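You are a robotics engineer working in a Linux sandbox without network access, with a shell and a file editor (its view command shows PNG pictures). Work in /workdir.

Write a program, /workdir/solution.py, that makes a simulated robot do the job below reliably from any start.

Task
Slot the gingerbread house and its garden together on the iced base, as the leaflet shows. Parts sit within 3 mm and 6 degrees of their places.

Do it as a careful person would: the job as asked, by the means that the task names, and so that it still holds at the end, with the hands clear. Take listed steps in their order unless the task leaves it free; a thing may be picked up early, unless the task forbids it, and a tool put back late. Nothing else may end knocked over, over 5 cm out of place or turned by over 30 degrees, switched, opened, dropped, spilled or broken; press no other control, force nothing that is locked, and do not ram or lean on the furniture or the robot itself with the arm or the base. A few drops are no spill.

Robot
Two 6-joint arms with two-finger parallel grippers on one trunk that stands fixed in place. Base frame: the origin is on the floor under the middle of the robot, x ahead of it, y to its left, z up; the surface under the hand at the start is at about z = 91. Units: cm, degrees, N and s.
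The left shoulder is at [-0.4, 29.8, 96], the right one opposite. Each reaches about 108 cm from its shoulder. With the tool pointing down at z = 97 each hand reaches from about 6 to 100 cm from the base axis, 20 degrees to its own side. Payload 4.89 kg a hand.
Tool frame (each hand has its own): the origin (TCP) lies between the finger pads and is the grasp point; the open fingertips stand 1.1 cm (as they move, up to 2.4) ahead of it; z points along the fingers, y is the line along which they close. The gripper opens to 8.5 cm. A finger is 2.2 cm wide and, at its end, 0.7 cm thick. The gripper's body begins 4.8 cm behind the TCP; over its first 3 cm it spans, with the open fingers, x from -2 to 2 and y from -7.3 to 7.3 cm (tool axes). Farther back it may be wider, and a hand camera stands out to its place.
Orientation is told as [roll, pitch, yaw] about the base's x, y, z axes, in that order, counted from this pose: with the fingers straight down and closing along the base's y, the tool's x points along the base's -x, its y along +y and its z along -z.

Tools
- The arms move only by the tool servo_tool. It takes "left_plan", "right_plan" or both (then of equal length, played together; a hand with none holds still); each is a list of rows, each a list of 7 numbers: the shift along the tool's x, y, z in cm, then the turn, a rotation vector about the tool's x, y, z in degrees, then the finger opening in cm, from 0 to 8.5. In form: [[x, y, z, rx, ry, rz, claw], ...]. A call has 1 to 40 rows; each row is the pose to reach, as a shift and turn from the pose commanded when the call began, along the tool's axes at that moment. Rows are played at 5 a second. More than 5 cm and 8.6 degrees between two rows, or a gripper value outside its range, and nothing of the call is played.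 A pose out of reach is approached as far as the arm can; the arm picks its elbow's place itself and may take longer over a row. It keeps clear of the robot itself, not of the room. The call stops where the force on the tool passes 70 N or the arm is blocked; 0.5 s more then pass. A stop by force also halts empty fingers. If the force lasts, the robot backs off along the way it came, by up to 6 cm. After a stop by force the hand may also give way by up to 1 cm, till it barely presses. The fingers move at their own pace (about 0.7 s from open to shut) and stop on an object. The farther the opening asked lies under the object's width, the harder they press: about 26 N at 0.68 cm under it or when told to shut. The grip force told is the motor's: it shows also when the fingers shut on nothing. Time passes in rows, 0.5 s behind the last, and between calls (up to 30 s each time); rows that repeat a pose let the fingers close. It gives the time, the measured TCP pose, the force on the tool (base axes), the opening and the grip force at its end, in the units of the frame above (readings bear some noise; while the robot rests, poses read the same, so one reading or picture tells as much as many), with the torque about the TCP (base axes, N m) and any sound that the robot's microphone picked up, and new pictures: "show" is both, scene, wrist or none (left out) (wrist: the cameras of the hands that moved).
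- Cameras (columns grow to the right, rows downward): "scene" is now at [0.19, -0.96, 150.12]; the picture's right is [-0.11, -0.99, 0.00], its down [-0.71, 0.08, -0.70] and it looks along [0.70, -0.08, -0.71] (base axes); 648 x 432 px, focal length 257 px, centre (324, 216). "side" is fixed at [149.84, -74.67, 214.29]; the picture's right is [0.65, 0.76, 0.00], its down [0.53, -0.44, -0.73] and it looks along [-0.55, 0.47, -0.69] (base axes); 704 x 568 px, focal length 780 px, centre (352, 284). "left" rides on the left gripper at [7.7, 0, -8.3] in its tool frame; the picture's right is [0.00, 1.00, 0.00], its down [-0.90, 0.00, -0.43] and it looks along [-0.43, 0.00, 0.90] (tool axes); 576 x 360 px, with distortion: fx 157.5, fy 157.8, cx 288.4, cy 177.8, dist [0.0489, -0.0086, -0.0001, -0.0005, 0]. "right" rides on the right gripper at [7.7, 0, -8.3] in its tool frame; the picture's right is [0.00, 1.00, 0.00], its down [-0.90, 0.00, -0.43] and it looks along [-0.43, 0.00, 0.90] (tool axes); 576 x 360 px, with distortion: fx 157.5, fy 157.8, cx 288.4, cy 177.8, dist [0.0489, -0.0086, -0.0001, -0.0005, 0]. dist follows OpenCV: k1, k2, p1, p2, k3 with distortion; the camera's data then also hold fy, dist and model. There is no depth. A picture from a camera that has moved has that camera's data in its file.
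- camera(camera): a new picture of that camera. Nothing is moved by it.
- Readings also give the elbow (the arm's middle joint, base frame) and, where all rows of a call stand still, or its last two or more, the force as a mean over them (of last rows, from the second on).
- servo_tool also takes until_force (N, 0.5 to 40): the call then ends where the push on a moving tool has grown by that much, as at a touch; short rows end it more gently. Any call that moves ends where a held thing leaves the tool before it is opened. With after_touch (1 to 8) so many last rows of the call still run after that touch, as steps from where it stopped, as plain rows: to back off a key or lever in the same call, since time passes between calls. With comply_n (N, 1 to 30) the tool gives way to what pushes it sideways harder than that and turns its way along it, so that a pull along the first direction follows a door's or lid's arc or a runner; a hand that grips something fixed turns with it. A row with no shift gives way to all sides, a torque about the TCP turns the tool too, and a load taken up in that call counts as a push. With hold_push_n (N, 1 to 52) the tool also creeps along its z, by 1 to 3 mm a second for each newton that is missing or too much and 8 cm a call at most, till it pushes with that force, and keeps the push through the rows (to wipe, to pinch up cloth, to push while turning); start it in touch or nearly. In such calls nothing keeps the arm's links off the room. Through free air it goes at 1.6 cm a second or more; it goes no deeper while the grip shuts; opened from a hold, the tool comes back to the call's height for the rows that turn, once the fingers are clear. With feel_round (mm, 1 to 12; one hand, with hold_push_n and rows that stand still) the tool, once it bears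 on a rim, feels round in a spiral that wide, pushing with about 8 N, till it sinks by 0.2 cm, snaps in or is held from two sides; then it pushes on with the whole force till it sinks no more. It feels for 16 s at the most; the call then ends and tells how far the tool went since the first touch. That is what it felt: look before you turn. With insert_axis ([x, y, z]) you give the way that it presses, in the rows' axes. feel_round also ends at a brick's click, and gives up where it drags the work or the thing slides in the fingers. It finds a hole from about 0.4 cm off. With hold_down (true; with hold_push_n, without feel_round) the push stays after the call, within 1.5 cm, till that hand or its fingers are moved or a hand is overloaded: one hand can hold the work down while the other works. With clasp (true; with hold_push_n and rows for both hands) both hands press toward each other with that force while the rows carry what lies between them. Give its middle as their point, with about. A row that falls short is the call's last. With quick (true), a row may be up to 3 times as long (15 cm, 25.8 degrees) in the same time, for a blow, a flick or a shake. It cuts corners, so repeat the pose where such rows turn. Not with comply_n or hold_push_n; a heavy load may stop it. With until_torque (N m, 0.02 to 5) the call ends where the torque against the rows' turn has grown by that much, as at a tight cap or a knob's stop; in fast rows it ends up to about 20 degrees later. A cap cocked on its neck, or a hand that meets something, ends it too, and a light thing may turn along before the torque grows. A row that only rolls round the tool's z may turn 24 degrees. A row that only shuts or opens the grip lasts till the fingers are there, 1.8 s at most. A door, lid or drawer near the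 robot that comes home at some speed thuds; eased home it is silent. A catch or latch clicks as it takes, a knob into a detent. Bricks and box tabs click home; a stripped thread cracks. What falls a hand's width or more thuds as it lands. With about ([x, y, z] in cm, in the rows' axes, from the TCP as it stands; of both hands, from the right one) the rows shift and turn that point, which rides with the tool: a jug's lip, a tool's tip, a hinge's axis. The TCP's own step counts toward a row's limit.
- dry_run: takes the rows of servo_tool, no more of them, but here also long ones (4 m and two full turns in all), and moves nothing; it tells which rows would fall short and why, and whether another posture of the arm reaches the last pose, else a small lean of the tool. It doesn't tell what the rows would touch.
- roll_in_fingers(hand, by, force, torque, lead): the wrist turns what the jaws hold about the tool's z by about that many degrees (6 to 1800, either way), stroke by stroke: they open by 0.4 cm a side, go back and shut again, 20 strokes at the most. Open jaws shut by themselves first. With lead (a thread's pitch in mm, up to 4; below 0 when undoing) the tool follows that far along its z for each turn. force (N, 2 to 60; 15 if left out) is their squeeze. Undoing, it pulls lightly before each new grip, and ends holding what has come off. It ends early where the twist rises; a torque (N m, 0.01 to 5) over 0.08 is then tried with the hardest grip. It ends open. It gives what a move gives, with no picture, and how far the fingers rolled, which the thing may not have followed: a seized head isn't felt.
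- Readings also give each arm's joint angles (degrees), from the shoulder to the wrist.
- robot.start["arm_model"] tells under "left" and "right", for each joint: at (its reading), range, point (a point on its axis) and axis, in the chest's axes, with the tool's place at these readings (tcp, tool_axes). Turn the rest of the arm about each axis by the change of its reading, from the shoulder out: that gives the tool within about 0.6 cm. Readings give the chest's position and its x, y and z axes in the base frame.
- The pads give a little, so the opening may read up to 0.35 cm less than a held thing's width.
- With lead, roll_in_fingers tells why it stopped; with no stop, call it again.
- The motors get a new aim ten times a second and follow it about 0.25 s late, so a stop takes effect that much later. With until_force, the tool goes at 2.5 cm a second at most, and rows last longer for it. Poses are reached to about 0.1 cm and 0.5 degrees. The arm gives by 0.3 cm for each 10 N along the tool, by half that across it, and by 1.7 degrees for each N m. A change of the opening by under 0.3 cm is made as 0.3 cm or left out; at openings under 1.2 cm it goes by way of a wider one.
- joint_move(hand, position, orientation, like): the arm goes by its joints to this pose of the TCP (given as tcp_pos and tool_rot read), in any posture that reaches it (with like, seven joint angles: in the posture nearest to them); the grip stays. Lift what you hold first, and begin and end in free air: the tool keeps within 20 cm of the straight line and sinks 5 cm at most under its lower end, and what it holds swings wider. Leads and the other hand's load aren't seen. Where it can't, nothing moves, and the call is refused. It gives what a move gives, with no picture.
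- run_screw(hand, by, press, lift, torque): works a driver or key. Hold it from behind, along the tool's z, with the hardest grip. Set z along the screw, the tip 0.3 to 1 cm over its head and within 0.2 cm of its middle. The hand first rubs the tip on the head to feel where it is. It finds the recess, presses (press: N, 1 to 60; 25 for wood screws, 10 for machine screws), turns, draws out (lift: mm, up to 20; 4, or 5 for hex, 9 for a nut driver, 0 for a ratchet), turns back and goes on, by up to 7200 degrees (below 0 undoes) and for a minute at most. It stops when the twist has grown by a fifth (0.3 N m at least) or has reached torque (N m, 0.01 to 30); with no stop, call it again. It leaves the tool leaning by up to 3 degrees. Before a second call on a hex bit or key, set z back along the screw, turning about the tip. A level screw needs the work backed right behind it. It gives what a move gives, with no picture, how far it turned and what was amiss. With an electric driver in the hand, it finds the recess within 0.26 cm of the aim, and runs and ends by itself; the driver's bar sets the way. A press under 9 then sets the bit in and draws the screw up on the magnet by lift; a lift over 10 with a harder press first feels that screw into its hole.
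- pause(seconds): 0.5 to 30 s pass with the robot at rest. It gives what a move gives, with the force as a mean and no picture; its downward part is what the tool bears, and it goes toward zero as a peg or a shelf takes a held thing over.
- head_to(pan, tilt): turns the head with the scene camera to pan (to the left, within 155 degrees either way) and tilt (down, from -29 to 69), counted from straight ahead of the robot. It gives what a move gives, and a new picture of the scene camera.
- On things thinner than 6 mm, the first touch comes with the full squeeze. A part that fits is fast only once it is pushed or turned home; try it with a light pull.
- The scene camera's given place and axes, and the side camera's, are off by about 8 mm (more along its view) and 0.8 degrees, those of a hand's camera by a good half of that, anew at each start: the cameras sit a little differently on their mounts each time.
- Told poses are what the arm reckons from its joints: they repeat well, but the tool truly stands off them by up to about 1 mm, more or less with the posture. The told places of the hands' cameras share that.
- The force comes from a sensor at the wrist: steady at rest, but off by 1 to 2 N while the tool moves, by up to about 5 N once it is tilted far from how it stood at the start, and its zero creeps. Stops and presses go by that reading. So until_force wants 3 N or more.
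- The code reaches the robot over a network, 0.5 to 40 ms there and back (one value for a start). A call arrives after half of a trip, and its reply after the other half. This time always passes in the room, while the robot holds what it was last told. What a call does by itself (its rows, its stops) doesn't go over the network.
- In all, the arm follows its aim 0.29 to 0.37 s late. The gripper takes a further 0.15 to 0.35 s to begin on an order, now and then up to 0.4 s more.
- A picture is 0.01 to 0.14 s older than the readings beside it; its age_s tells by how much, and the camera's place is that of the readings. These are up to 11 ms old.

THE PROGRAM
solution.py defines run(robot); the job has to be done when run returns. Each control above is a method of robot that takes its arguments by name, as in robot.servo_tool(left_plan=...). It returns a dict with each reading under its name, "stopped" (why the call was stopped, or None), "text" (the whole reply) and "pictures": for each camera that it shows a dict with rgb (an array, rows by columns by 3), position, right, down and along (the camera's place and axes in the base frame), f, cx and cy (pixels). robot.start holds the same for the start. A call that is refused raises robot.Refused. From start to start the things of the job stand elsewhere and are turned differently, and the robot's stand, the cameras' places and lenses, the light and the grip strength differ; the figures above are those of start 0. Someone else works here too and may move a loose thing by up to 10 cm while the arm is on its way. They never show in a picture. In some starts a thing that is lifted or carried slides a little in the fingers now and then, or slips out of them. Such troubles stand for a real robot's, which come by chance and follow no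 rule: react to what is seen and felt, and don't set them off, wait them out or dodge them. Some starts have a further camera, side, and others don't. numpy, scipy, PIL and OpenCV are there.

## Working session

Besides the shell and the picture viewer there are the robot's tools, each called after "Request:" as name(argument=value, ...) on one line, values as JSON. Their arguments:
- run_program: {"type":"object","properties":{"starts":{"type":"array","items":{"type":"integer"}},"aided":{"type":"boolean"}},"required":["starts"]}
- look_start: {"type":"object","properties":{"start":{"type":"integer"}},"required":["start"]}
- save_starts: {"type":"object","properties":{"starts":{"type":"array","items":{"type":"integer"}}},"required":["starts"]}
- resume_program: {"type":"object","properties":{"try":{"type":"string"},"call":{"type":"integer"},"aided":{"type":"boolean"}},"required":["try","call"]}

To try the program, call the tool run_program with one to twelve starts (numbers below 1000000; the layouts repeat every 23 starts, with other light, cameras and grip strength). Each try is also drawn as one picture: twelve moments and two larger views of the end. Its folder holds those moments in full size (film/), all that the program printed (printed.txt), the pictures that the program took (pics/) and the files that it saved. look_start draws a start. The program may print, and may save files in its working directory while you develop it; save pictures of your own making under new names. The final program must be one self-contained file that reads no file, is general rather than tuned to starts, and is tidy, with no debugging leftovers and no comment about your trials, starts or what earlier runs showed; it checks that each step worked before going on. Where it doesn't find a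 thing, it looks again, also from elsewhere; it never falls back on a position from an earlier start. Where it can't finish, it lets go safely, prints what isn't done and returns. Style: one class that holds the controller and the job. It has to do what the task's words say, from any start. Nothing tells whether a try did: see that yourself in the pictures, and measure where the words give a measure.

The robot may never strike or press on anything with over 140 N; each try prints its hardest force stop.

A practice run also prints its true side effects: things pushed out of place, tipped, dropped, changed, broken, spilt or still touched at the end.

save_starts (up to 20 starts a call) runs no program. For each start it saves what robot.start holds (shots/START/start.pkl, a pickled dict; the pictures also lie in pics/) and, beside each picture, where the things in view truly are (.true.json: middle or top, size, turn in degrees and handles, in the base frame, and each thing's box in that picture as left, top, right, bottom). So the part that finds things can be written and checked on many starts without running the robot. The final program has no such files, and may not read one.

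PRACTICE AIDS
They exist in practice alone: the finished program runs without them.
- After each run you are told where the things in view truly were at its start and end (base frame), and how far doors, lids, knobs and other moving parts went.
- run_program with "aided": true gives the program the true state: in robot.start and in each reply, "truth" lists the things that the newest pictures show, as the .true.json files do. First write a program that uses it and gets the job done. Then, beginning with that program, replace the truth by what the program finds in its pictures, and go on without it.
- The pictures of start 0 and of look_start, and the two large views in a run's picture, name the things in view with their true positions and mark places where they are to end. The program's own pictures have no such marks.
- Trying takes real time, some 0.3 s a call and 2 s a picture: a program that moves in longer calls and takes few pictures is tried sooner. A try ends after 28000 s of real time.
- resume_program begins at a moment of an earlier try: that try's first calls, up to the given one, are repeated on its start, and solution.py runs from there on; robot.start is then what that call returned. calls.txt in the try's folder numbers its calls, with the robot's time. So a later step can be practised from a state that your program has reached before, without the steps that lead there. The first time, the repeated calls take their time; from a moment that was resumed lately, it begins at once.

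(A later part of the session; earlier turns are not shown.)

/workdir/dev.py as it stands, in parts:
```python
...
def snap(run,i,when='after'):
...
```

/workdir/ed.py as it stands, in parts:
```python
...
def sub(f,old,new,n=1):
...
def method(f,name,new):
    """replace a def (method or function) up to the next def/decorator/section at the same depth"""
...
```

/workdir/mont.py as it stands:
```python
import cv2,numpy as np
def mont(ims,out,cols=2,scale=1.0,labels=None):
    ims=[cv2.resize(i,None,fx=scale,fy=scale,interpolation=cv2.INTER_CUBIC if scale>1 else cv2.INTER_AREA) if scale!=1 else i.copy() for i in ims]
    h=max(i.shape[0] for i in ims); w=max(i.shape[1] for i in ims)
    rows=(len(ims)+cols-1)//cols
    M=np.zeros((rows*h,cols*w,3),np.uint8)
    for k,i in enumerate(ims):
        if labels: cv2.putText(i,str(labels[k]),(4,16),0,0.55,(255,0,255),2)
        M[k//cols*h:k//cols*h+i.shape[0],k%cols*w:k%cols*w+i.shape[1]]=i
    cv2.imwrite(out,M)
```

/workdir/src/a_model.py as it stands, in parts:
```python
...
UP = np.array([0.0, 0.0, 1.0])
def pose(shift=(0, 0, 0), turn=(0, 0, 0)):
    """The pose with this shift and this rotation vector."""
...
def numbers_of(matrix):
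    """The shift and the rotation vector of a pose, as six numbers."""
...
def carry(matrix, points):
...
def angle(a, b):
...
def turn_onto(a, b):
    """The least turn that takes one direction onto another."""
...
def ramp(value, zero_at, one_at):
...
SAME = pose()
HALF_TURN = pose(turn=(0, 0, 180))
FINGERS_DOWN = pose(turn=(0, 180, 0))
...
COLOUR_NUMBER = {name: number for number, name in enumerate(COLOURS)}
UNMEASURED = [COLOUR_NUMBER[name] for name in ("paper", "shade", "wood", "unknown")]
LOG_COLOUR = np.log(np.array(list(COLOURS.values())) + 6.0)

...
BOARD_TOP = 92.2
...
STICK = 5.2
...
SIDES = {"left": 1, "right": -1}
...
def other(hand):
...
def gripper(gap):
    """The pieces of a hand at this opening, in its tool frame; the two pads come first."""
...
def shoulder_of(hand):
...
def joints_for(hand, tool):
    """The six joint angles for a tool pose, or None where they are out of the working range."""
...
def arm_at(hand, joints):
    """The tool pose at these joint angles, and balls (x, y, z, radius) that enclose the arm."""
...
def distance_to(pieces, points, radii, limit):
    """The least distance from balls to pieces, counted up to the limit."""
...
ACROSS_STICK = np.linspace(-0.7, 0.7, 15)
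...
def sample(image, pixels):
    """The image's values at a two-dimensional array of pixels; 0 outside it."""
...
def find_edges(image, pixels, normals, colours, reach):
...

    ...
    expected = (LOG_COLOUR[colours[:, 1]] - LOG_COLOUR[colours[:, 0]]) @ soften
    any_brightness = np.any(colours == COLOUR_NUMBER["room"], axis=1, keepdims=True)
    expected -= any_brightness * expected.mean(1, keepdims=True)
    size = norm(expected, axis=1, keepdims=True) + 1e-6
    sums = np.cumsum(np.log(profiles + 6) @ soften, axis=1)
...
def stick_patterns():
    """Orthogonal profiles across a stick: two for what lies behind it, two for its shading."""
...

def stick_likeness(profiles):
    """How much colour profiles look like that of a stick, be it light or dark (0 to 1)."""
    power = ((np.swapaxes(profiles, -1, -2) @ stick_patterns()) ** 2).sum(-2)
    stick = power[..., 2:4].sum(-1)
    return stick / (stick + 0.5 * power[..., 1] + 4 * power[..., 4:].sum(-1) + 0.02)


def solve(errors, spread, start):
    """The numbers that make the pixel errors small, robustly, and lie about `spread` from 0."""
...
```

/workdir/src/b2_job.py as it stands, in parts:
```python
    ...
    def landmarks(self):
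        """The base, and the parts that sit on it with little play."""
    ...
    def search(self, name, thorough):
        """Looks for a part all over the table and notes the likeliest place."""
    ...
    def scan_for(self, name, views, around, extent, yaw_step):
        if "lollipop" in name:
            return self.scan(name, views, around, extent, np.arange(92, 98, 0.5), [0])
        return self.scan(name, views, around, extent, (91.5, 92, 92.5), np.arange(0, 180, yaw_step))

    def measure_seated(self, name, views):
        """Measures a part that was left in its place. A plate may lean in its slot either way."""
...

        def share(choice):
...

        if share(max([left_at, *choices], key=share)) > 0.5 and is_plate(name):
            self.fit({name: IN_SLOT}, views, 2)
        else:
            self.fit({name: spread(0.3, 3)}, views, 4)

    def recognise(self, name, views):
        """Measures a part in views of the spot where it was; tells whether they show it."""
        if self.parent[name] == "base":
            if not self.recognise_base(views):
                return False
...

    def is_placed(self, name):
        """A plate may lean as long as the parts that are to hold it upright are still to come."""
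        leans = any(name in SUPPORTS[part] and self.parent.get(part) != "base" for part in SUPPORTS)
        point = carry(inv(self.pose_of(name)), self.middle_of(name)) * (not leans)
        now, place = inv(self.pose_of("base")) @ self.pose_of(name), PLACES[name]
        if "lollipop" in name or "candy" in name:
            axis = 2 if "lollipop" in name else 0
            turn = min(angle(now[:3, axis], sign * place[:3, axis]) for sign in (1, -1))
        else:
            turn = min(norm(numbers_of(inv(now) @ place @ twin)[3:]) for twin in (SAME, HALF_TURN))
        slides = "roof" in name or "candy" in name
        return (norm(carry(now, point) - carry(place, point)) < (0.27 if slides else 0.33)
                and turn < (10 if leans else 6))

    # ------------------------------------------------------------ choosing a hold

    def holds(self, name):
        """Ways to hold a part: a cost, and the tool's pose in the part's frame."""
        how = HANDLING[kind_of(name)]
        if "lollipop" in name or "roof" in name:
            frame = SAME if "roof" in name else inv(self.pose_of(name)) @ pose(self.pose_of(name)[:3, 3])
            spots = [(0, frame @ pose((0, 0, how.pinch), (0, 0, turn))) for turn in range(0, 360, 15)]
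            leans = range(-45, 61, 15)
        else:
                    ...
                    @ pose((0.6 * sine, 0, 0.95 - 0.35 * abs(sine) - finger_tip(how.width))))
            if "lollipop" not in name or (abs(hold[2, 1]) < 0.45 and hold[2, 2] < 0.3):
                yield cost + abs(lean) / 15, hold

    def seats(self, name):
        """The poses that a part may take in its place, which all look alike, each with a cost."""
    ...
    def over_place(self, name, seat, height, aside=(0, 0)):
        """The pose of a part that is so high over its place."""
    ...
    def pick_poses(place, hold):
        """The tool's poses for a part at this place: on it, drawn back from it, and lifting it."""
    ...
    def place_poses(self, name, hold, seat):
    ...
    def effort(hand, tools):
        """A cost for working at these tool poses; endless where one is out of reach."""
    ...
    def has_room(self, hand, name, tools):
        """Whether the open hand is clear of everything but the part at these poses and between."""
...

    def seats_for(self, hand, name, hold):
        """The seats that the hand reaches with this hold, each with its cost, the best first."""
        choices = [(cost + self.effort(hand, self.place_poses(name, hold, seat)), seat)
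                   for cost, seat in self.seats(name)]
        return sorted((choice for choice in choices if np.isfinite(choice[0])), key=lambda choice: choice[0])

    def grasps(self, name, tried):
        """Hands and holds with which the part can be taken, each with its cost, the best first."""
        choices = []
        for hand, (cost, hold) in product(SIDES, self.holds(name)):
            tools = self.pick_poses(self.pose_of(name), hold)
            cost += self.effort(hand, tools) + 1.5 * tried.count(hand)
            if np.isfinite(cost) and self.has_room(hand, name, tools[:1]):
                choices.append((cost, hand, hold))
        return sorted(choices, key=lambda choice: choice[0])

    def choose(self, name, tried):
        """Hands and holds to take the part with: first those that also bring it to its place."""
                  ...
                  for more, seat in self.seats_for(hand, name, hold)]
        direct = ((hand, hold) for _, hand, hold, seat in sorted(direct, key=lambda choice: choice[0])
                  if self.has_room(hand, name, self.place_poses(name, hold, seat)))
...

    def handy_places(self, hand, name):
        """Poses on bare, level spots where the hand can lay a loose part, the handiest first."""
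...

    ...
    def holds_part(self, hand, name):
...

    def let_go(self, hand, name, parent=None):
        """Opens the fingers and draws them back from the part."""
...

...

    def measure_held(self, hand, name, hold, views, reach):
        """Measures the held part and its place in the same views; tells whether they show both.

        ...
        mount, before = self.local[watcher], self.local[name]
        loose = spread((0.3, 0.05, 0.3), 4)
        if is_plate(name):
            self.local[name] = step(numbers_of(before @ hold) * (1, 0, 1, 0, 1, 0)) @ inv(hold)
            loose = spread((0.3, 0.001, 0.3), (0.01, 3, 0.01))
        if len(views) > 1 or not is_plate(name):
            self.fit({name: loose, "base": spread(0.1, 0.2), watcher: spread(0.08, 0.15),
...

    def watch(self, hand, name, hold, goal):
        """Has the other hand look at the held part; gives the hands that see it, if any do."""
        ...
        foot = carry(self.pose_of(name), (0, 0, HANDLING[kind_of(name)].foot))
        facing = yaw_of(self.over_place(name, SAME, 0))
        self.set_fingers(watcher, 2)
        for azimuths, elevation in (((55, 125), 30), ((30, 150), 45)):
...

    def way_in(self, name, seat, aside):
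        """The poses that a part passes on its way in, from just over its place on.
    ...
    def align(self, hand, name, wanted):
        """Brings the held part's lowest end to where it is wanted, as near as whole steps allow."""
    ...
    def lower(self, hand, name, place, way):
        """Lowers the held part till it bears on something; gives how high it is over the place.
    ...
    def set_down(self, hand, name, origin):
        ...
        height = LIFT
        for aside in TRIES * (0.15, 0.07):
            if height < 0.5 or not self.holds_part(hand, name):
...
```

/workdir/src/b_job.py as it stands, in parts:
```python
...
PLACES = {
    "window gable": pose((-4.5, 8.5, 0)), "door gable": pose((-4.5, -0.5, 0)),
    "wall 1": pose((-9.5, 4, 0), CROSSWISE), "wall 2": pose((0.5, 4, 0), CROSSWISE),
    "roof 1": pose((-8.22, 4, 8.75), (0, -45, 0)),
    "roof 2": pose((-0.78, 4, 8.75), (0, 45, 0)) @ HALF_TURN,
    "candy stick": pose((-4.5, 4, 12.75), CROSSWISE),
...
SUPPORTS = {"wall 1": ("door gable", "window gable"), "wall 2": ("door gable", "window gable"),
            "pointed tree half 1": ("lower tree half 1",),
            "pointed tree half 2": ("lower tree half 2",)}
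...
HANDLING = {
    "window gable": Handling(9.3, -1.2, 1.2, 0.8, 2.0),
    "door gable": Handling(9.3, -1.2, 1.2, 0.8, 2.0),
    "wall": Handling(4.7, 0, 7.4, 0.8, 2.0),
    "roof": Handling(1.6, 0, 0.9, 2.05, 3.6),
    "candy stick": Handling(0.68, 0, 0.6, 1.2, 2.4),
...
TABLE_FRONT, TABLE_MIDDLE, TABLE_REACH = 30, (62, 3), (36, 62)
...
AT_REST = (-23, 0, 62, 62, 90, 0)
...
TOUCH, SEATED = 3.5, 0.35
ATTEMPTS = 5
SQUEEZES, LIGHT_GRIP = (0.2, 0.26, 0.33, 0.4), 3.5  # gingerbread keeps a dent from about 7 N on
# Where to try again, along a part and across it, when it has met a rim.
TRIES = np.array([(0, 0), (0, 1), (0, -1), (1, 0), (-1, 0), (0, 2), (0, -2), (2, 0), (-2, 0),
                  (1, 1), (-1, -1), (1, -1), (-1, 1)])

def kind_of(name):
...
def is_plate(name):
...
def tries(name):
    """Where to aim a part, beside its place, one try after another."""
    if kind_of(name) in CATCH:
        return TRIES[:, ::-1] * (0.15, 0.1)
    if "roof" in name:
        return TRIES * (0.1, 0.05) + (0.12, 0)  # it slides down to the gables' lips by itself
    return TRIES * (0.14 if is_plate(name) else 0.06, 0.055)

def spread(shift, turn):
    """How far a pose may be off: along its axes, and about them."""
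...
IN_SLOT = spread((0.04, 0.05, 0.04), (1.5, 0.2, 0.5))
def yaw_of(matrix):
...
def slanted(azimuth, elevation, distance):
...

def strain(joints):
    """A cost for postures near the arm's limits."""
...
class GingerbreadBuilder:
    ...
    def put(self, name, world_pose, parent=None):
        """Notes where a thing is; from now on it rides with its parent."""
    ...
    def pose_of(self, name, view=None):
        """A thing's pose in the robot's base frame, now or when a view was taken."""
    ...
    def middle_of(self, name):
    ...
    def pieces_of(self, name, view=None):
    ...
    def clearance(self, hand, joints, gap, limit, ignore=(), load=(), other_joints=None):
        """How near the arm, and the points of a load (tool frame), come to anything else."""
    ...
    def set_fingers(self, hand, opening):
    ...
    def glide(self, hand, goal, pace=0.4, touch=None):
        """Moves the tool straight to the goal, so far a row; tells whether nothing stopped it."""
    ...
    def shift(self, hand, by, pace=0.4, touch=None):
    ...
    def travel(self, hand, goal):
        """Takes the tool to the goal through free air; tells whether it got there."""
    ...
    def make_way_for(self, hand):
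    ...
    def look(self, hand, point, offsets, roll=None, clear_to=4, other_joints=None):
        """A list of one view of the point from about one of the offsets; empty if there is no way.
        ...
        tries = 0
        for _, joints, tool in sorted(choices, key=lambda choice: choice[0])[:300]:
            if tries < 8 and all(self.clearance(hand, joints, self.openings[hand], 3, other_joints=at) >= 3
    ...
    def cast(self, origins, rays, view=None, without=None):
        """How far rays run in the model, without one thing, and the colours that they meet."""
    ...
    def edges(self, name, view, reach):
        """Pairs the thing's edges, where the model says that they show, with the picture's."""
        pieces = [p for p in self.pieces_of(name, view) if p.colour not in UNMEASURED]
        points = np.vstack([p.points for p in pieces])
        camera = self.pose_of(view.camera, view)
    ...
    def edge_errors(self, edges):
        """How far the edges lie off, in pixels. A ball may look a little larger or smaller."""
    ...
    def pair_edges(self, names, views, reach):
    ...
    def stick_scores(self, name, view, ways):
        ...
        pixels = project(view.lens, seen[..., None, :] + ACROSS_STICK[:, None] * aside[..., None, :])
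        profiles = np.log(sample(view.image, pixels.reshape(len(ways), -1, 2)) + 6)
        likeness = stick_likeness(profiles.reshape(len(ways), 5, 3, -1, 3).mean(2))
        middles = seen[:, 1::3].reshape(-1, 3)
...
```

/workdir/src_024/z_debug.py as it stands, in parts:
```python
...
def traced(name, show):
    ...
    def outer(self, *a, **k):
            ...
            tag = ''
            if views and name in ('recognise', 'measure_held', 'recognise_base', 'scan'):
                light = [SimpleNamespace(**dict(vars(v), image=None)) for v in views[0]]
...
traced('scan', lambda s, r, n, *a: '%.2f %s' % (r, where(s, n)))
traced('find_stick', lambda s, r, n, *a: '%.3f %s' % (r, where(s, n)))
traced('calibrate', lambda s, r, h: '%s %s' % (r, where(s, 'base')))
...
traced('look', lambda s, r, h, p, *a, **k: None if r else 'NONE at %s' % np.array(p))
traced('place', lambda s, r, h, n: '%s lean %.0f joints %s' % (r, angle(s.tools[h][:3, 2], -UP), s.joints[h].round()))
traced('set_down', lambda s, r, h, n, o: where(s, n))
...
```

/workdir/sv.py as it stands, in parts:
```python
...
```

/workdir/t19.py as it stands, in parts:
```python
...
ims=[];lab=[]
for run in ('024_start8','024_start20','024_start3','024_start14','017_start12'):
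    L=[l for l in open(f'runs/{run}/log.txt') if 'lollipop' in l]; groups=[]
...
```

View /workdir/pics/a.png

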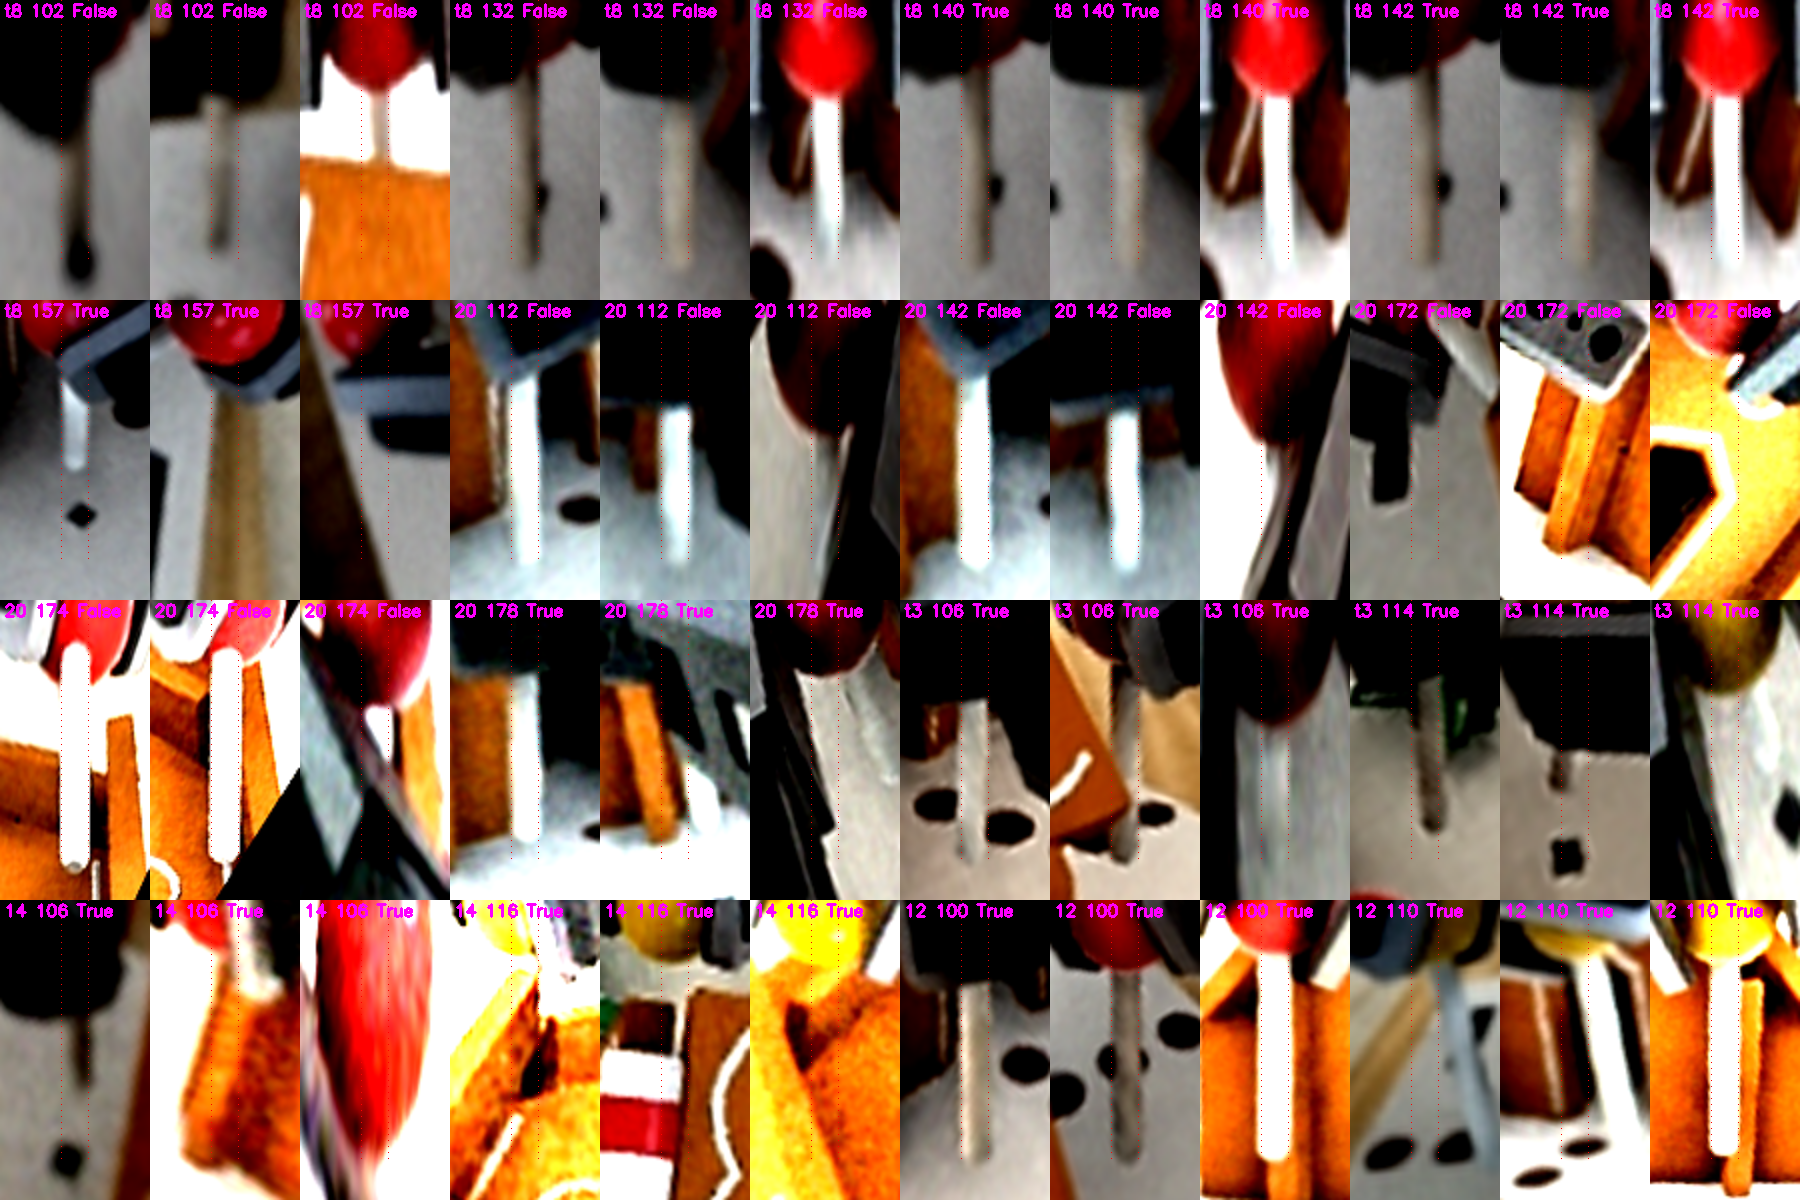

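```bash
cd /workdir; cat > t20.py <<'E'
from dev import *
import dev,re
# pads as a tie between hand and base
for run in ('024_start8','024_start3','024_start14','024_start20'):
    ids=[int(m.group(1)) for l in open(f'runs/{run}/log.txt') if (m:=re.search(r'measure_held#(\d+) \w+ (fence|yellow|red|roof 1|lower tree half 1).* True',l))]
    seen=set()
    for i in ids:
        b,V,S=snap(run,i); hand,n=S['args']
        if n in seen or len(V)<3: continue
        seen.add(n); w=other(hand)+' camera'; out=[]
        b.fit({'base':spread(.2,.4)},V[-1:],4,b.landmarks())
        for v in V[:-1]:
            m0=b.local[w]; b.fit({w:spread(.15,.2)},[v],4,b.landmarks()); m1=b.local[w]
            p=b.tools[hand][:3,3]; c1=b.pose_of(w,v)
            b.fit({w:spread((.15,.15,.01),.001)},[v],4,[hand]); c2=b.pose_of(w,v)
            out.append('%s m%.1f'%((carry(inv(c2),p)-carry(inv(c1),p))[:2],b.match([hand],[v]))); b.local[w]=m0
        print(run[4:],n[:8],' '.join(out))
E
python3 t20.py; python3 sv.py 024_start8 60 163
```

```text
start8 lower tr [0.09 0.08] m0.5 [-0.04 -0.01] m0.5
start8 red loll [-0.11  0.  ] m0.5 [-0.1  -0.01] m0.1
start3 roof 1 [-0.14 -0.05] m0.6 [-0.1  -0.06] m0.3
start3 lower tr [-0.    0.13] m0.3 [-0.01 -0.02] m0.3
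start3 red loll [0.05 0.  ] m0.3 [-0.    0.07] m0.4
start3 yellow l [0. 0.] m0.0 [-0.01  0.16] m0.6
start3 fence 1 [-0.01 -0.14] m0.3 [ 0.05 -0.06] m0.1
start3 fence 2 [-0.07  0.02] m0.0 [-0.08  0.02] m0.5
start14 roof 1 [ 0.03 -0.01] m0.5 [0.03 0.01] m0.1
start14 lower tr [-0.    0.03] m0.3 [-0.06 -0.04] m0.3
start14 red loll [ 0.09 -0.02] m0.6 [ 0.01 -0.19] m0.7
start14 yellow l [ 0.04 -0.05] m0.5 [-0.01  0.04] m0.7
start14 fence 1 [0. 0.] m0.0 [-0.12 -0.03] m0.3
start14 fence 2 [ 0.13 -0.04] m0.3 [ 0.03 -0.09] m0.5
start20 roof 1 [0. 0.] m0.0 [ 0.01 -0.04] m0.5
start20 lower tr [-0.02  0.06] m0.5 [ 0.09 -0.08] m0.3
start20 red loll [-0.01 -0.06] m0.1 [0. 0.] m0.0
```

View /workdir/pics/a.png

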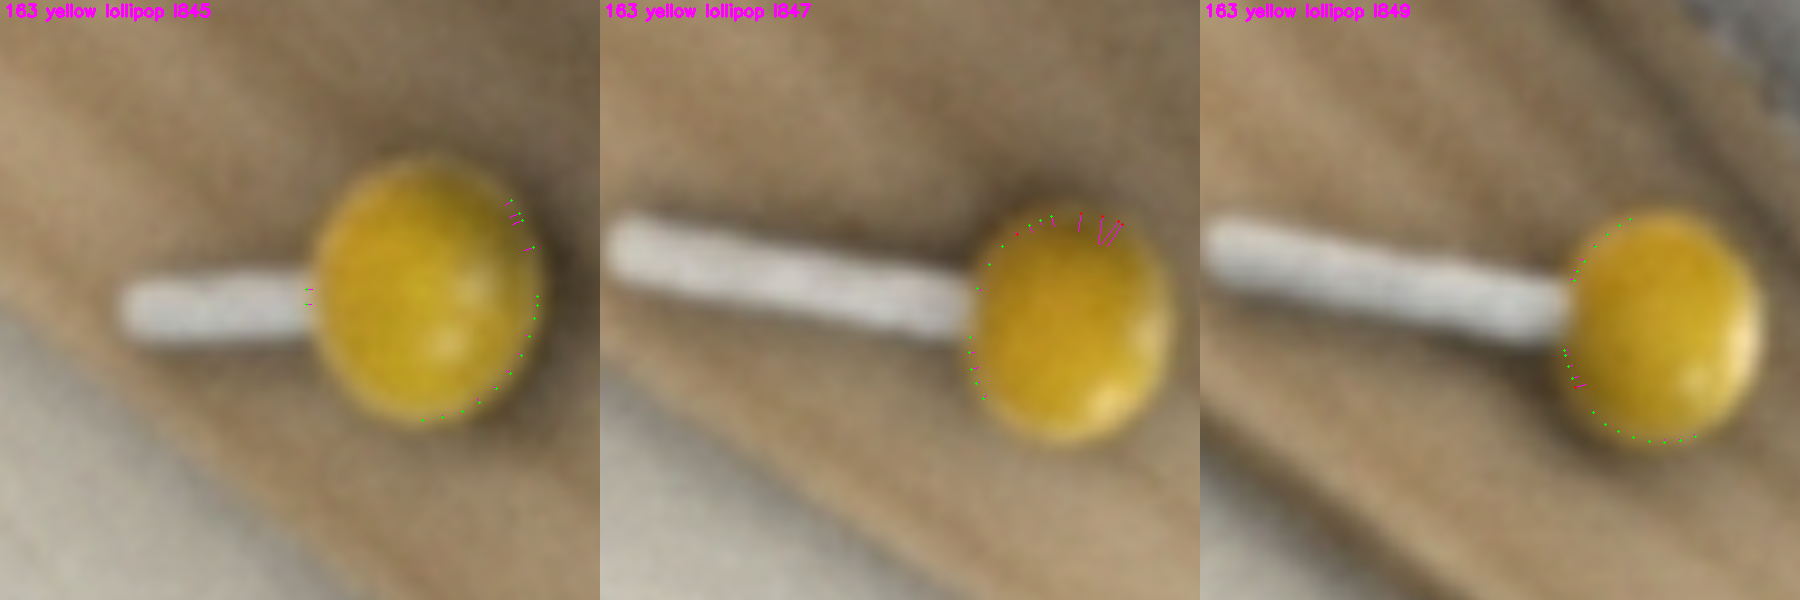

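```bash
cd /workdir; python3 - <<'E'
from ed import *
sub('a_model','''    any_brightness = np.any(colours == COLOUR_NUMBER["room"], axis=1, keepdims=True)
    expected -= any_brightness * expected.mean(1, keepdims=True)
''','''    expected -= np.isin(colours, ANY_BRIGHTNESS).any(1, keepdims=True) * expected.mean(1, keepdims=True)
''')
sub('a_model','''LOG_COLOUR = ''','''ANY_BRIGHTNESS = [COLOUR_NUMBER[name] for name in ("room", "yellow")]
LOG_COLOUR = ''')
method('a_model','stick_likeness','''
def stick_likeness(profiles):
    """How much colour profiles look like that of a white stick, be it lit or in shade (0 to 1)."""
    power = ((np.swapaxes(profiles, -1, -2) @ stick_patterns()) ** 2).sum(-2)
    stick = power[..., 2:4].sum(-1)
    colourless = ramp(np.ptp(profiles[..., len(ACROSS_STICK) // 2, :], axis=-1), 0.45, 0.28)
    return colourless * stick / (stick + 0.5 * power[..., 1] + 4 * power[..., 4:].sum(-1) + 0.02)
''')
sub('b_job','''        profiles = np.log(sample(view.image, pixels.reshape(len(ways), -1, 2)) + 6)
''','''        profiles = np.log(sample(view.image, pixels.reshape(len(ways), -1, 2)) / self.tints[view.camera] + 6)
''')
sub('b_job','''    return TRIES * (0.14 if is_plate(name) else 0.06, 0.055)''','''    return TRIES * (0.11 if "lollipop" in name else (0.14 if is_plate(name) else 0.06, 0.055))''')
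sub('b_job','ATTEMPTS = 5','ATTEMPTS = 8')
sub('b_job','''TRIES = np.array([(0, 0), (0, 1), (0, -1), (1, 0), (-1, 0), (0, 2), (0, -2), (2, 0), (-2, 0),
                  (1, 1), (-1, -1), (1, -1), (-1, 1)])''','''TRIES = np.array([[(0, 0), (0, 1), (0, -1), (1, 0), (-1, 0)],
                  [(0, 0), (0, 2), (0, -2), (2, 0), (-2, 0)],
                  [(0, 0), (1, 1), (-1, -1), (1, -1), (-1, 1)]])''')
sub('b_job','''"""Where to aim a part, beside its place, one try after another."""''','''"""Where to aim a part, beside its place: rounds of tries."""''')
sub('b_job','TRIES[:, ::-1]','TRIES[..., ::-1]')
sub('b2_job','''        if share(max([left_at, *choices], key=share)) > 0.5 and is_plate(name):
            self.fit({name: IN_SLOT}, views, 2)
        else:
            self.fit({name: spread(0.3, 3)}, views, 4)
''','''        if share(max([left_at, *choices], key=share)) > 0.5 and is_plate(name):
            self.fit({name: IN_SLOT}, views, 2)
        elif "lollipop" in name:
            self.fit({name: spread(0.4, 0.01)}, views, 7)
            ball, tip = self.local[name][:3, 3], carry(seat, (0, 0, -STICK))
            self.local[name] = pose(ball) @ turn_onto(UP, ball - tip)
        else:
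            self.fit({name: spread(0.3, 3)}, views, 4)
''')
sub('b2_job','''            if "lollipop" in name:
                self.fit({name: spread(0.5, 0.01)}, views, 4)
                self.find_stick(name, views)
            self.fit({name: spread(0.7, 6)}, views, 7)
''','''            self.fit({name: spread(0.7, 0.01 if "lollipop" in name else 6)}, views, 7)
            if "lollipop" in name:
                self.find_stick(name, views, 180)
''')
method('b2_job','is_placed','''
    def is_placed(self, name):
        """Whether a part sits home in its place.

        A lollipop leans as its hole lets it, and so does a plate as long as the parts that are to
        hold it upright are still to come.
        """
        now, place = inv(self.pose_of("base")) @ self.pose_of(name), PLACES[name]
        point, limit = carry(inv(self.pose_of(name)), self.middle_of(name)), 6
        if "lollipop" in name:
            point, limit = (0, 0, -STICK), 9
        elif any(name in SUPPORTS[part] and self.parent.get(part) != "base" for part in SUPPORTS):
            point, limit = (0, 0, 0), 10
        if "lollipop" in name or "candy" in name:
            axis = 2 if "lollipop" in name else 0
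            turn = min(angle(now[:3, axis], sign * place[:3, axis]) for sign in (1, -1))
        else:
            turn = min(norm(numbers_of(inv(now) @ place @ twin)[3:]) for twin in (SAME, HALF_TURN))
        slides = "roof" in name or "candy" in name
        return norm(carry(now, point) - carry(place, point)) < (0.27 if slides else 0.33) and turn < limit
''')
method('b2_job','seats_for','''
    def seats_for(self, hand, name, hold):
        """The seats that the hand reaches with this hold, each with its cost, the best first."""
        camera = (hold @ self.local[hand + " camera"])[:3, 3]
        choices = []
        for cost, seat in self.seats(name):
            behind_roof = ramp(carry(seat, camera)[1], 2, 5) if "lollipop" in name else 0
            cost += self.effort(hand, self.place_poses(name, hold, seat)) + 2 * behind_roof
            if np.isfinite(cost):
                choices.append((cost, seat))
        return cheapest_first(choices)
''')
sub('b2_job','return sorted(choices, key=lambda choice: choice[0])','return cheapest_first(choices)')
sub('b2_job','sorted(direct, key=lambda choice: choice[0])','cheapest_first(direct)')
sub('b_job','sorted(choices, key=lambda choice: choice[0])','cheapest_first(choices)')
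sub('b_job','''def strain(joints):''','''def cheapest_first(choices):
    """Sorts tuples by the cost that each begins with."""
    return sorted(choices, key=lambda choice: choice[0])


def strain(joints):''')
method('b2_job','handy_places','''
    def bare_spots(self, hand, radius):
        """The middles of level patches of the table or the board with nothing on them."""
        disc = np.array([slanted(turn, 0, r) for turn in range(0, 360, 20) for r in (radius / 2, radius)])
        for x, y in product(range(TABLE_FRONT + radius, 78, 3), range(-45, 60, 3)):
            floor = 112 - self.cast(disc + (x, y, 112), np.tile(-UP, (len(disc), 1)), without=hand)[0]
            if np.ptp(floor) < 0.1 and floor[0] < BOARD_TOP + 0.3:
                yield np.array([x, y, floor[0]])

    def handy_places(self, hand, name):
        """Poses on bare spots where the hand can lay a loose part, the handiest first."""
        rise, tilt, radius = (1.2, 79.7, 8) if "lollipop" in name else (0.4, 0, 10)
        attitude = pose(-self.pose_of(name)[:3, 3]) @ self.pose_of(name)
        heading = np.degrees(np.arctan2(attitude[1, 2], attitude[0, 2]))
        attitude = turn_onto(attitude[:3, 2], slanted(heading, 90 - tilt, 1)) @ attitude
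        choices = []
        for spot, yaw in product(self.bare_spots(hand, radius), range(0, 360, 30)):
            place = pose(spot + rise * UP, (0, 0, yaw)) @ attitude
            cost = (self.effort(hand, [place @ inv(self.local[name])])
                    + angle(place[:3, 2], shoulder_of(hand) - spot) / 60
                    + norm(spot - self.middle_of("base")) / 15)
            if np.isfinite(cost):
                choices.append((cost, place))
        return [place for _, place in cheapest_first(choices)]
''')
sub('b2_job','''    def measure_held(self''','''    def measure_stick(self, hand, name):
        """Holds a lollipop over a bare spot, where the other hand can make out its stick."""
        watcher, ball = other(hand), self.local[name][:3, 3]
        self.make_way_for(hand)
        tools = [pose(spot + 9 * UP, (0, 0, yaw)) @ FINGERS_DOWN
                 for spot, yaw in product(self.bare_spots(hand, 7), (-90, 90))]
        choices = [(self.effort(hand, [tool]) + norm(tool[:3, 3] - shoulder_of(watcher)) / 15
                    + norm(tool[:3, 3] - self.tools[hand][:3, 3]) / 100, tool) for tool in tools]
        if not any(self.carry_to(hand, name, tool) for _, tool in cheapest_first(choices)[:10]):
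            return False
        self.set_fingers(watcher, 2)
        middle, facing = carry(self.pose_of(name), (0, 0, -3)), yaw_of(self.tools[hand])
        views = [view for azimuth in (-35, 0, 35, 90) for view in self.look(
            watcher, middle, [slanted(facing + azimuth + turn, 30, 16) for turn in (0, 180)], clear_to=1)]
        before = self.local[name]
        self.fit({name: spread(0.3, 0.01)}, views, 7)
        if self.find_stick(name, views, 30) < 1:
            self.local[name] = before
            return False
        self.local[name][:3, 3] = ball
        return True

    def measure_held(self''')
sub('b2_job','''        loose = spread((0.3, 0.05, 0.3), 4)
        if is_plate(name):
''','''        loose = spread((0.3, 0.05, 0.3), 4)
        if "lollipop" in name:
            self.local[name], loose = inv(hold), spread((0.15, 0.05, 0.15), 0.01)
        elif is_plate(name):
''')
sub('b2_job','''    def let_go(self''','''    def carry_to(self, hand, name, goal):
        return self.holds_part(hand, name) and self.travel(hand, goal)

    def let_go(self''')
sub('b2_job','''    def watch(self, hand, name, hold, goal):''','''    def watch(self, hand, name, hold, goal, veer):''')
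sub('b2_job','''facing = yaw_of(self.over_place(name, SAME, 0))
''','''facing = yaw_of(self.over_place(name, SAME, 0)) + veer
''')
method('b2_job','place','''
    def try_seat(self, hand, name, hold, seat, aside, cameras):
        """Measures the held part and lowers it once; gives how high it stopped, or None."""
        top, planned = HANDLING[kind_of(name)].entry + 0.5, self.tools[hand]
        self.glide(hand, self.over_place(name, seat, top, aside) @ inv(self.local[name]))
        views = [self.snap(camera) for camera in cameras]
        if not any(self.measure_held(hand, name, hold, views, reach) for reach in (4, 12)):
            return None
        start, *stages = self.way_in(name, seat, aside)
        self.align(hand, name, start)
        for stage in stages:
            if not self.glide(hand, stage @ inv(self.local[name]), 0.07, TOUCH):
                break
        place = self.over_place(name, SAME, 0)
        height = self.lower(hand, name, place, place[:3, 2])
        if height < SEATED:
            views = [self.snap(camera) for camera in cameras]
            if self.match([name], views) < 0.35:
                self.measure_held(hand, name, hold, views, 12)
                height = (inv(place) @ self.pose_of(name))[2, 3]
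        if not self.holds_part(hand, name):
            return None
        if height >= SEATED:
            self.shift(hand, (top - height) * place[:3, 2], 0.15)
        return height

    def place(self, hand, name):
        """Brings the held part into its place, and lets go only if it went in."""
        hold = inv(self.local[name])
        for asides, veer in zip(tries(name), (0, 15, -15)):
            if "lollipop" in name:
                self.measure_stick(hand, name)
                hold = inv(self.local[name])
            self.make_way_for(hand)
            for _, seat in self.seats_for(hand, name, inv(self.local[name])):
                tools = self.place_poses(name, inv(self.local[name]), seat)
                if self.has_room(hand, name, tools) and self.carry_to(hand, name, tools[2]):
                    break
            else:
                return
            cameras = self.watch(hand, name, hold, tools[0], veer)
            for aside in asides if cameras else ():
                height = self.try_seat(hand, name, hold, seat, aside, cameras)
                if height is None:
                    break
                if height < SEATED:
                    self.let_go(hand, name, "base")
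                    return
''')
sub('b2_job','''top, planned = HANDLING[kind_of(name)].entry + 0.5, self.tools[hand]''','''top = HANDLING[kind_of(name)].entry + 0.5''')
sub('b2_job','for aside in TRIES * (0.15, 0.07):','for aside in np.vstack(TRIES) * (0.15, 0.07):')
sub('z_debug',"""lambda s, r, h, n: '%s lean %.0f joints %s' % (r, angle""","""lambda s, r, h, n: '%s lean %.0f joints %s' % (s.parent[n] == 'base', angle""")
sub('z_debug',"""('recognise', 'measure_held', 'recognise_base', 'scan')""","""('recognise', 'measure_held', 'recognise_base', 'scan', 'find_stick')""")
sub('z_debug',"""traced('find_stick', lambda s, r, n, *a: '%.3f %s' % (r, where(s, n)))""","""traced('find_stick', lambda s, r, n, v, d: '%.2f %s %s' % (r, np.array([s.stick_scores(n, x, UP[None])[0] for x in v]), numbers_of(s.local[n] @ HOLD[n]) if s.parent[n] in SIDES else where(s, n)))
traced('measure_stick', lambda s, r, h, n: '%s at %s way %s' % (r, s.tools[h][:3, 3], -s.local[n][:3, 2]))""")
E
sed -i 's/\\|  scan#\\|find_stick"/\\|  scan#"/' lg; ./mk
cat > t21.py <<'E'
from dev import *
b,V,S=snap('024_start8',163); n='yellow lollipop'
print(b.recognise(n,V),b.match([n],V),b.pose_of(n)[:3,3],b.pose_of(n)[:3,2],'in base',carry(inv(b.pose_of('base')),b.pose_of(n)[:3,3]), numbers_of(b.pose_of('base')))
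b.joints={h:np.array(AT_REST,float) for h in SIDES}; b.tools={h:arm_at(h,AT_REST)[0] for h in SIDES}
G=b.grasps(n,[]); print(len(G))
for c,h,hold in G[:8]: print(round(c,1),h,(b.pose_of(n)@hold)[:3,2],b.has_room(h,n,b.pick_poses(b.pose_of(n),hold)),len(b.seats_for(h,n,hold)))
print(len(list(b.choose(n,[]))))
import collections
cnt=collections.Counter()
for h,(c,hold) in product(SIDES,b.holds(n)):
    j=joints_for(h,b.pose_of(n)@hold)
    if j is None: cnt[h,'reach']+=1; continue
    for m in b.local:
        if m!=n and b.pieces_of(m) and b.clearance(h,j,3.6,.1,ignore=[x for x in b.local if x!=m])<.1: cnt[h,m]+=1
    cnt[h,'all']+=1
print(cnt)
print([(len(list(b.bare_spots(h,7)))) for h in SIDES])
E
python3 t21.py
```

```text
True 0.3983050847457627 [49.08  7.86 93.46] [ 0.5  -0.85  0.17] in base [-8.52 15.23 -0.99] [64.74 15.54 94.55 -0.12 -0.35 86.91]
2
3.0 left [ 0.18 -0.18 -0.97] False 3
3.5 right [ 0.18 -0.18 -0.97] False 7
0
Counter({('right', 'all'): 33, ('left', 'all'): 32, ('right', 'roof 1'): 32, ('left', 'roof 1'): 31, ('right', 'window gable'): 29, ('left', 'window gable'): 28, ('right', 'wall 1'): 23, ('left', 'wall 1'): 22, ('left', 'roof 2'): 6, ('right', 'roof 2'): 6, ('right', 'base'): 4, ('left', 'base'): 3, ('left', 'reach'): 1})
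[104, 104]
```

```bash
cd /workdir; python3 - <<'E'
from ed import *
sub('b2_job','''for turn in range(0, 360, 15)]
            leans = range(-45, 61, 15)''','''for turn in range(0, 360, 12)]
            leans = range(-60, 61, 15)''')
sub('b2_job','''            if "lollipop" not in name or (abs(hold[2, 1]) < 0.45 and hold[2, 2] < 0.3):
                yield cost + abs(lean) / 15, hold
''','''            stick = carry(inv(hold), -UP * np.linspace(1.2, STICK, 16)[:, None])
            if "lollipop" not in name or distance_to(gripper(2.3), stick, np.full(16, 0.27), 1) > 0.05:
                yield cost + abs(lean) / 15, hold
''')
E
python3 t21.py; python3 - <<'E'
from dev import *
for s in range(23):
    T=truth(s); B=[t for t in T if 'base' in t['name']][0]; P=pose(B['centre'],(0,0,B['yaw']))
    o=[]
    for t in T:
        if 'lolli' in t['name'] or 'roof' in t['name']:
            p=carry(inv(P),t['centre']); d=norm(np.maximum(np.abs(p[:2]-(-4.5,4))-(8,6.5),0))
            if d<(13 if 'lolli' in t['name'] else 12): o.append('%s %s d%.1f'%(t['name'],p[:2].round(1),d))
    if o: print(s,o)
E
```

```text
True 0.3983050847457627 [49.08  7.86 93.46] [ 0.5  -0.85  0.17] in base [-8.52 15.23 -0.99] [64.74 15.54 94.55 -0.12 -0.35 86.91]
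36
4.4 left [ 0.46 -0.2  -0.87] True 0
4.4 left [ 0.4  -0.29 -0.87] True 1
4.5 left [ 0.33 -0.37 -0.87] True 1
4.6 left [ 0.25 -0.43 -0.87] False 2
5.1 right [ 0.46 -0.2  -0.87] True 7
5.1 right [ 0.25 -0.43 -0.87] False 1
5.2 right [ 0.33 -0.37 -0.87] True 3
5.2 right [ 0.4  -0.29 -0.87] True 6
32
Counter({('right', 'all'): 104, ('left', 'all'): 93, ('right', 'window gable'): 66, ('right', 'roof 1'): 63, ('left', 'window gable'): 59, ('left', 'roof 1'): 55, ('right', 'wall 1'): 48, ('left', 'wall 1'): 41, ('right', 'roof 2'): 28, ('left', 'roof 2'): 26, ('right', 'base'): 18, ('left', 'base'): 13, ('right', 'table'): 12, ('left', 'reach'): 11, ('left', 'wall 2'): 10, ('right', 'board'): 10, ('right', 'wall 2'): 10, ('left', 'table'): 9, ('left', 'board'): 7, ('right', 'door gable'): 3, ('left', 'door gable'): 1})
[104, 104]
1 ['gingerbread roof [-22.6  -8.3] d11.7']
8 ['yellow lollipop [-6.8 16.3] d5.8']
12 ['yellow lollipop [12.  15.2] d9.7']
13 ['yellow lollipop [11.9 18.7] d11.8']
16 ['yellow lollipop [ -8.3 -15.3] d12.8']
22 ['red lollipop [ 7.7 18. ] d8.6']
```

```bash
cd /workdir; cat > t22.py <<'E'
from dev import *
for run,i in (('024_start8',163),('024_start8',173),('024_start8',19),('024_start3',17),('017_start12',17),('024_start20',19),('024_start14',15),('024_start8',148),('024_start8',152),('024_start3',118)):
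    b,V,S=snap(run,i); n=S['args'][-1]; b.put('mast',SAME)
    b.fit({n:spread(.5,.01)},V,7); o=[]
    for reach,tol in ((2,.8),(2,1.5),(4,.8),(4,1.2),(5,1.5)):
        P=b.pair_edges([n],V,reach); o.append('%.2f/%.2f'%(sum((abs(b.edge_errors(e))<tol).sum() for e in P)/sum(e.count for e in P),sum(len(e.points) for e in P)/sum(e.count for e in P)))
    print(run,i,n[:3],o,b.pose_of(n)[:3,3])
E
python3 t22.py; grep -h "scan#.*lollipop" runs/024_start14/log.txt runs/024_start8/log.txt | awk '{printf "%s:%s ", $4,$6}'
```

```text
024_start8 163 yel ['0.43/0.50', '0.48/0.50', '0.80/0.88', '0.84/0.88', '0.88/0.95'] [49.08  7.86 93.46]
024_start8 173 yel ['0.46/0.50', '0.50/0.50', '0.85/0.96', '0.93/0.96', '0.94/0.99'] [38.    5.75 92.3 ]
024_start8 19 yel ['0.46/0.47', '0.47/0.47', '0.63/0.89', '0.77/0.89', '0.84/0.94'] [49.07  7.91 93.55]
024_start3 17 yel ['0.69/0.70', '0.70/0.70', '0.91/0.98', '0.92/0.98', '0.94/1.00'] [72.31 -0.13 93.44]
017_start12 17 yel ['0.72/0.75', '0.74/0.75', '0.93/1.00', '0.95/1.00', '0.95/1.00'] [74.17  3.9  93.31]
024_start20 19 yel ['0.80/0.80', '0.80/0.80', '0.89/0.95', '0.91/0.95', '0.93/0.97'] [ 79.63 -16.01  92.03]
024_start14 15 red ['0.00/0.00', '0.00/0.00', '0.00/0.05', '0.00/0.05', '0.00/0.05'] [ 53.61 -28.99  92.  ]
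024_start8 148 red ['0.10/0.11', '0.11/0.11', '0.13/0.19', '0.15/0.19', '0.19/0.25'] [69.4   5.87 98.2 ]
024_start8 152 red ['0.10/0.10', '0.10/0.10', '0.13/0.26', '0.18/0.26', '0.22/0.32'] [69.94  5.75 98.44]
024_start3 118 yel ['0.82/0.82', '0.82/0.82', '0.98/1.00', '0.98/1.00', '0.98/1.00'] [49.04 18.96 98.66]
red:0.10 red:0.00 red:0.68 red:0.79 yellow:0.47 yellow:0.77 yellow:0.81 red:0.83 yellow:0.79 red:0.62 red:0.75 red:0.79 yellow:0.66 yellow:0.76 red:0.84 red:0.82 red:0.81 red:0.66 red:0.83 yellow:0.76 yellow:0.75 yellow:0.74 yellow:0.76 yellow:0.75 yellow:0.72 
```

```bash
cd /workdir; python3 - <<'E'
from ed import *
sub('b_job','''        pieces = [p for p in self.pieces_of(name, view) if p.colour not in UNMEASURED]
''','''        reach = max(reach, 4) if "lollipop" in name else reach  # a glossy ball's rim is blurred
        pieces = [p for p in self.pieces_of(name, view) if p.colour not in UNMEASURED]
''')
E
./mkr 024_start8 "red lollipop"
```

```text
call 515
```

Request:
resume_program(try="024_start8", call=515)

```text
start 8: the program ran to its end; ended at 3095 s after 412 calls; force stops 0; side effects: none; picture: runs/025_start8/film.png
truly, at the start (base frame, cm): iced base middle [64.7, 15.5, 93.4], turned 87.0 degrees; window gable middle [73.2, 43.6, 99.1], turned -85.0 degrees; door gable middle [68.7, 43.2, 99.1], turned -85.0 degrees; gingerbread wall middle [64.2, 42.8, 95.5], turned -85.0 degrees; gingerbread roof middle [52.9, 40.3, 93.5], turned 7.0 degrees; gingerbread wall middle [59.7, 42.5, 95.5], turned -85.0 degrees; gingerbread roof middle [42.1, -3.6, 93.0], turned -154.0 degrees; candy stick middle [60.8, -12.6, 93.6], turned 5.0 degrees; lower tree half middle [73.8, -6.6, 96.9], turned -85.0 degrees;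 lower tree half middle [74.6, -16.5, 96.9], turned -85.0 degrees; pointed tree half middle [77.9, -6.2, 97.4], turned -85.0 degrees; pointed tree half middle [78.7, -16.2, 97.4], turned -85.0 degrees; gingerbread fence middle [69.6, -6.9, 94.8], turned -85.0 degrees; gingerbread fence middle [70.4, -16.9, 94.8], turned -85.0 degrees; red lollipop middle [78.5, -24.5, 94.2], turned 119.0 degrees; yellow lollipop middle [48.1, 9.6, 93.0], turned 32.0 degrees
truly, at the end (base frame, cm): iced base middle [64.7, 15.5, 93.4], turned 87.0 degrees; window gable middle [56.0, 11.5, 100.0], turned 87.0 degrees; door gable middle [65.0, 11.0, 100.0], turned 87.0 degrees; gingerbread wall middle [60.8, 16.2, 97.6], turned 177.0 degrees; gingerbread roof middle [60.7, 15.6, 104.0], turned -93.0 degrees; gingerbread wall middle [60.2, 6.3, 97.6], turned 177.0 degrees; gingerbread roof middle [60.1, 6.8, 104.0], turned -93.0 degrees; candy stick middle [60.5, 11.2, 107.3], turned -93.0 degrees; lower tree half middle [59.8, 25.3, 97.8], turned 87.0 degrees; lower tree half middle [69.8, 24.7, 97.8], turned 87.0 degrees; pointed tree half middle [59.8, 25.2, 99.5], turned 177.0 degrees; pointed tree half middle [69.9, 24.7, 99.5], turned -3.0 degrees; gingerbread fence middle [73.3, 4.9, 95.7], turned 87.0 degrees; gingerbread fence middle [73.9, 16.1, 95.7], turned -93.0 degrees; red lollipop middle [69.8, 6.8, 96.6], turned -141.0 degrees; yellow lollipop middle [70.2, 14.5, 96.6], turned -94.0 degrees
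The house and its garden are complete.
cpu 208
```

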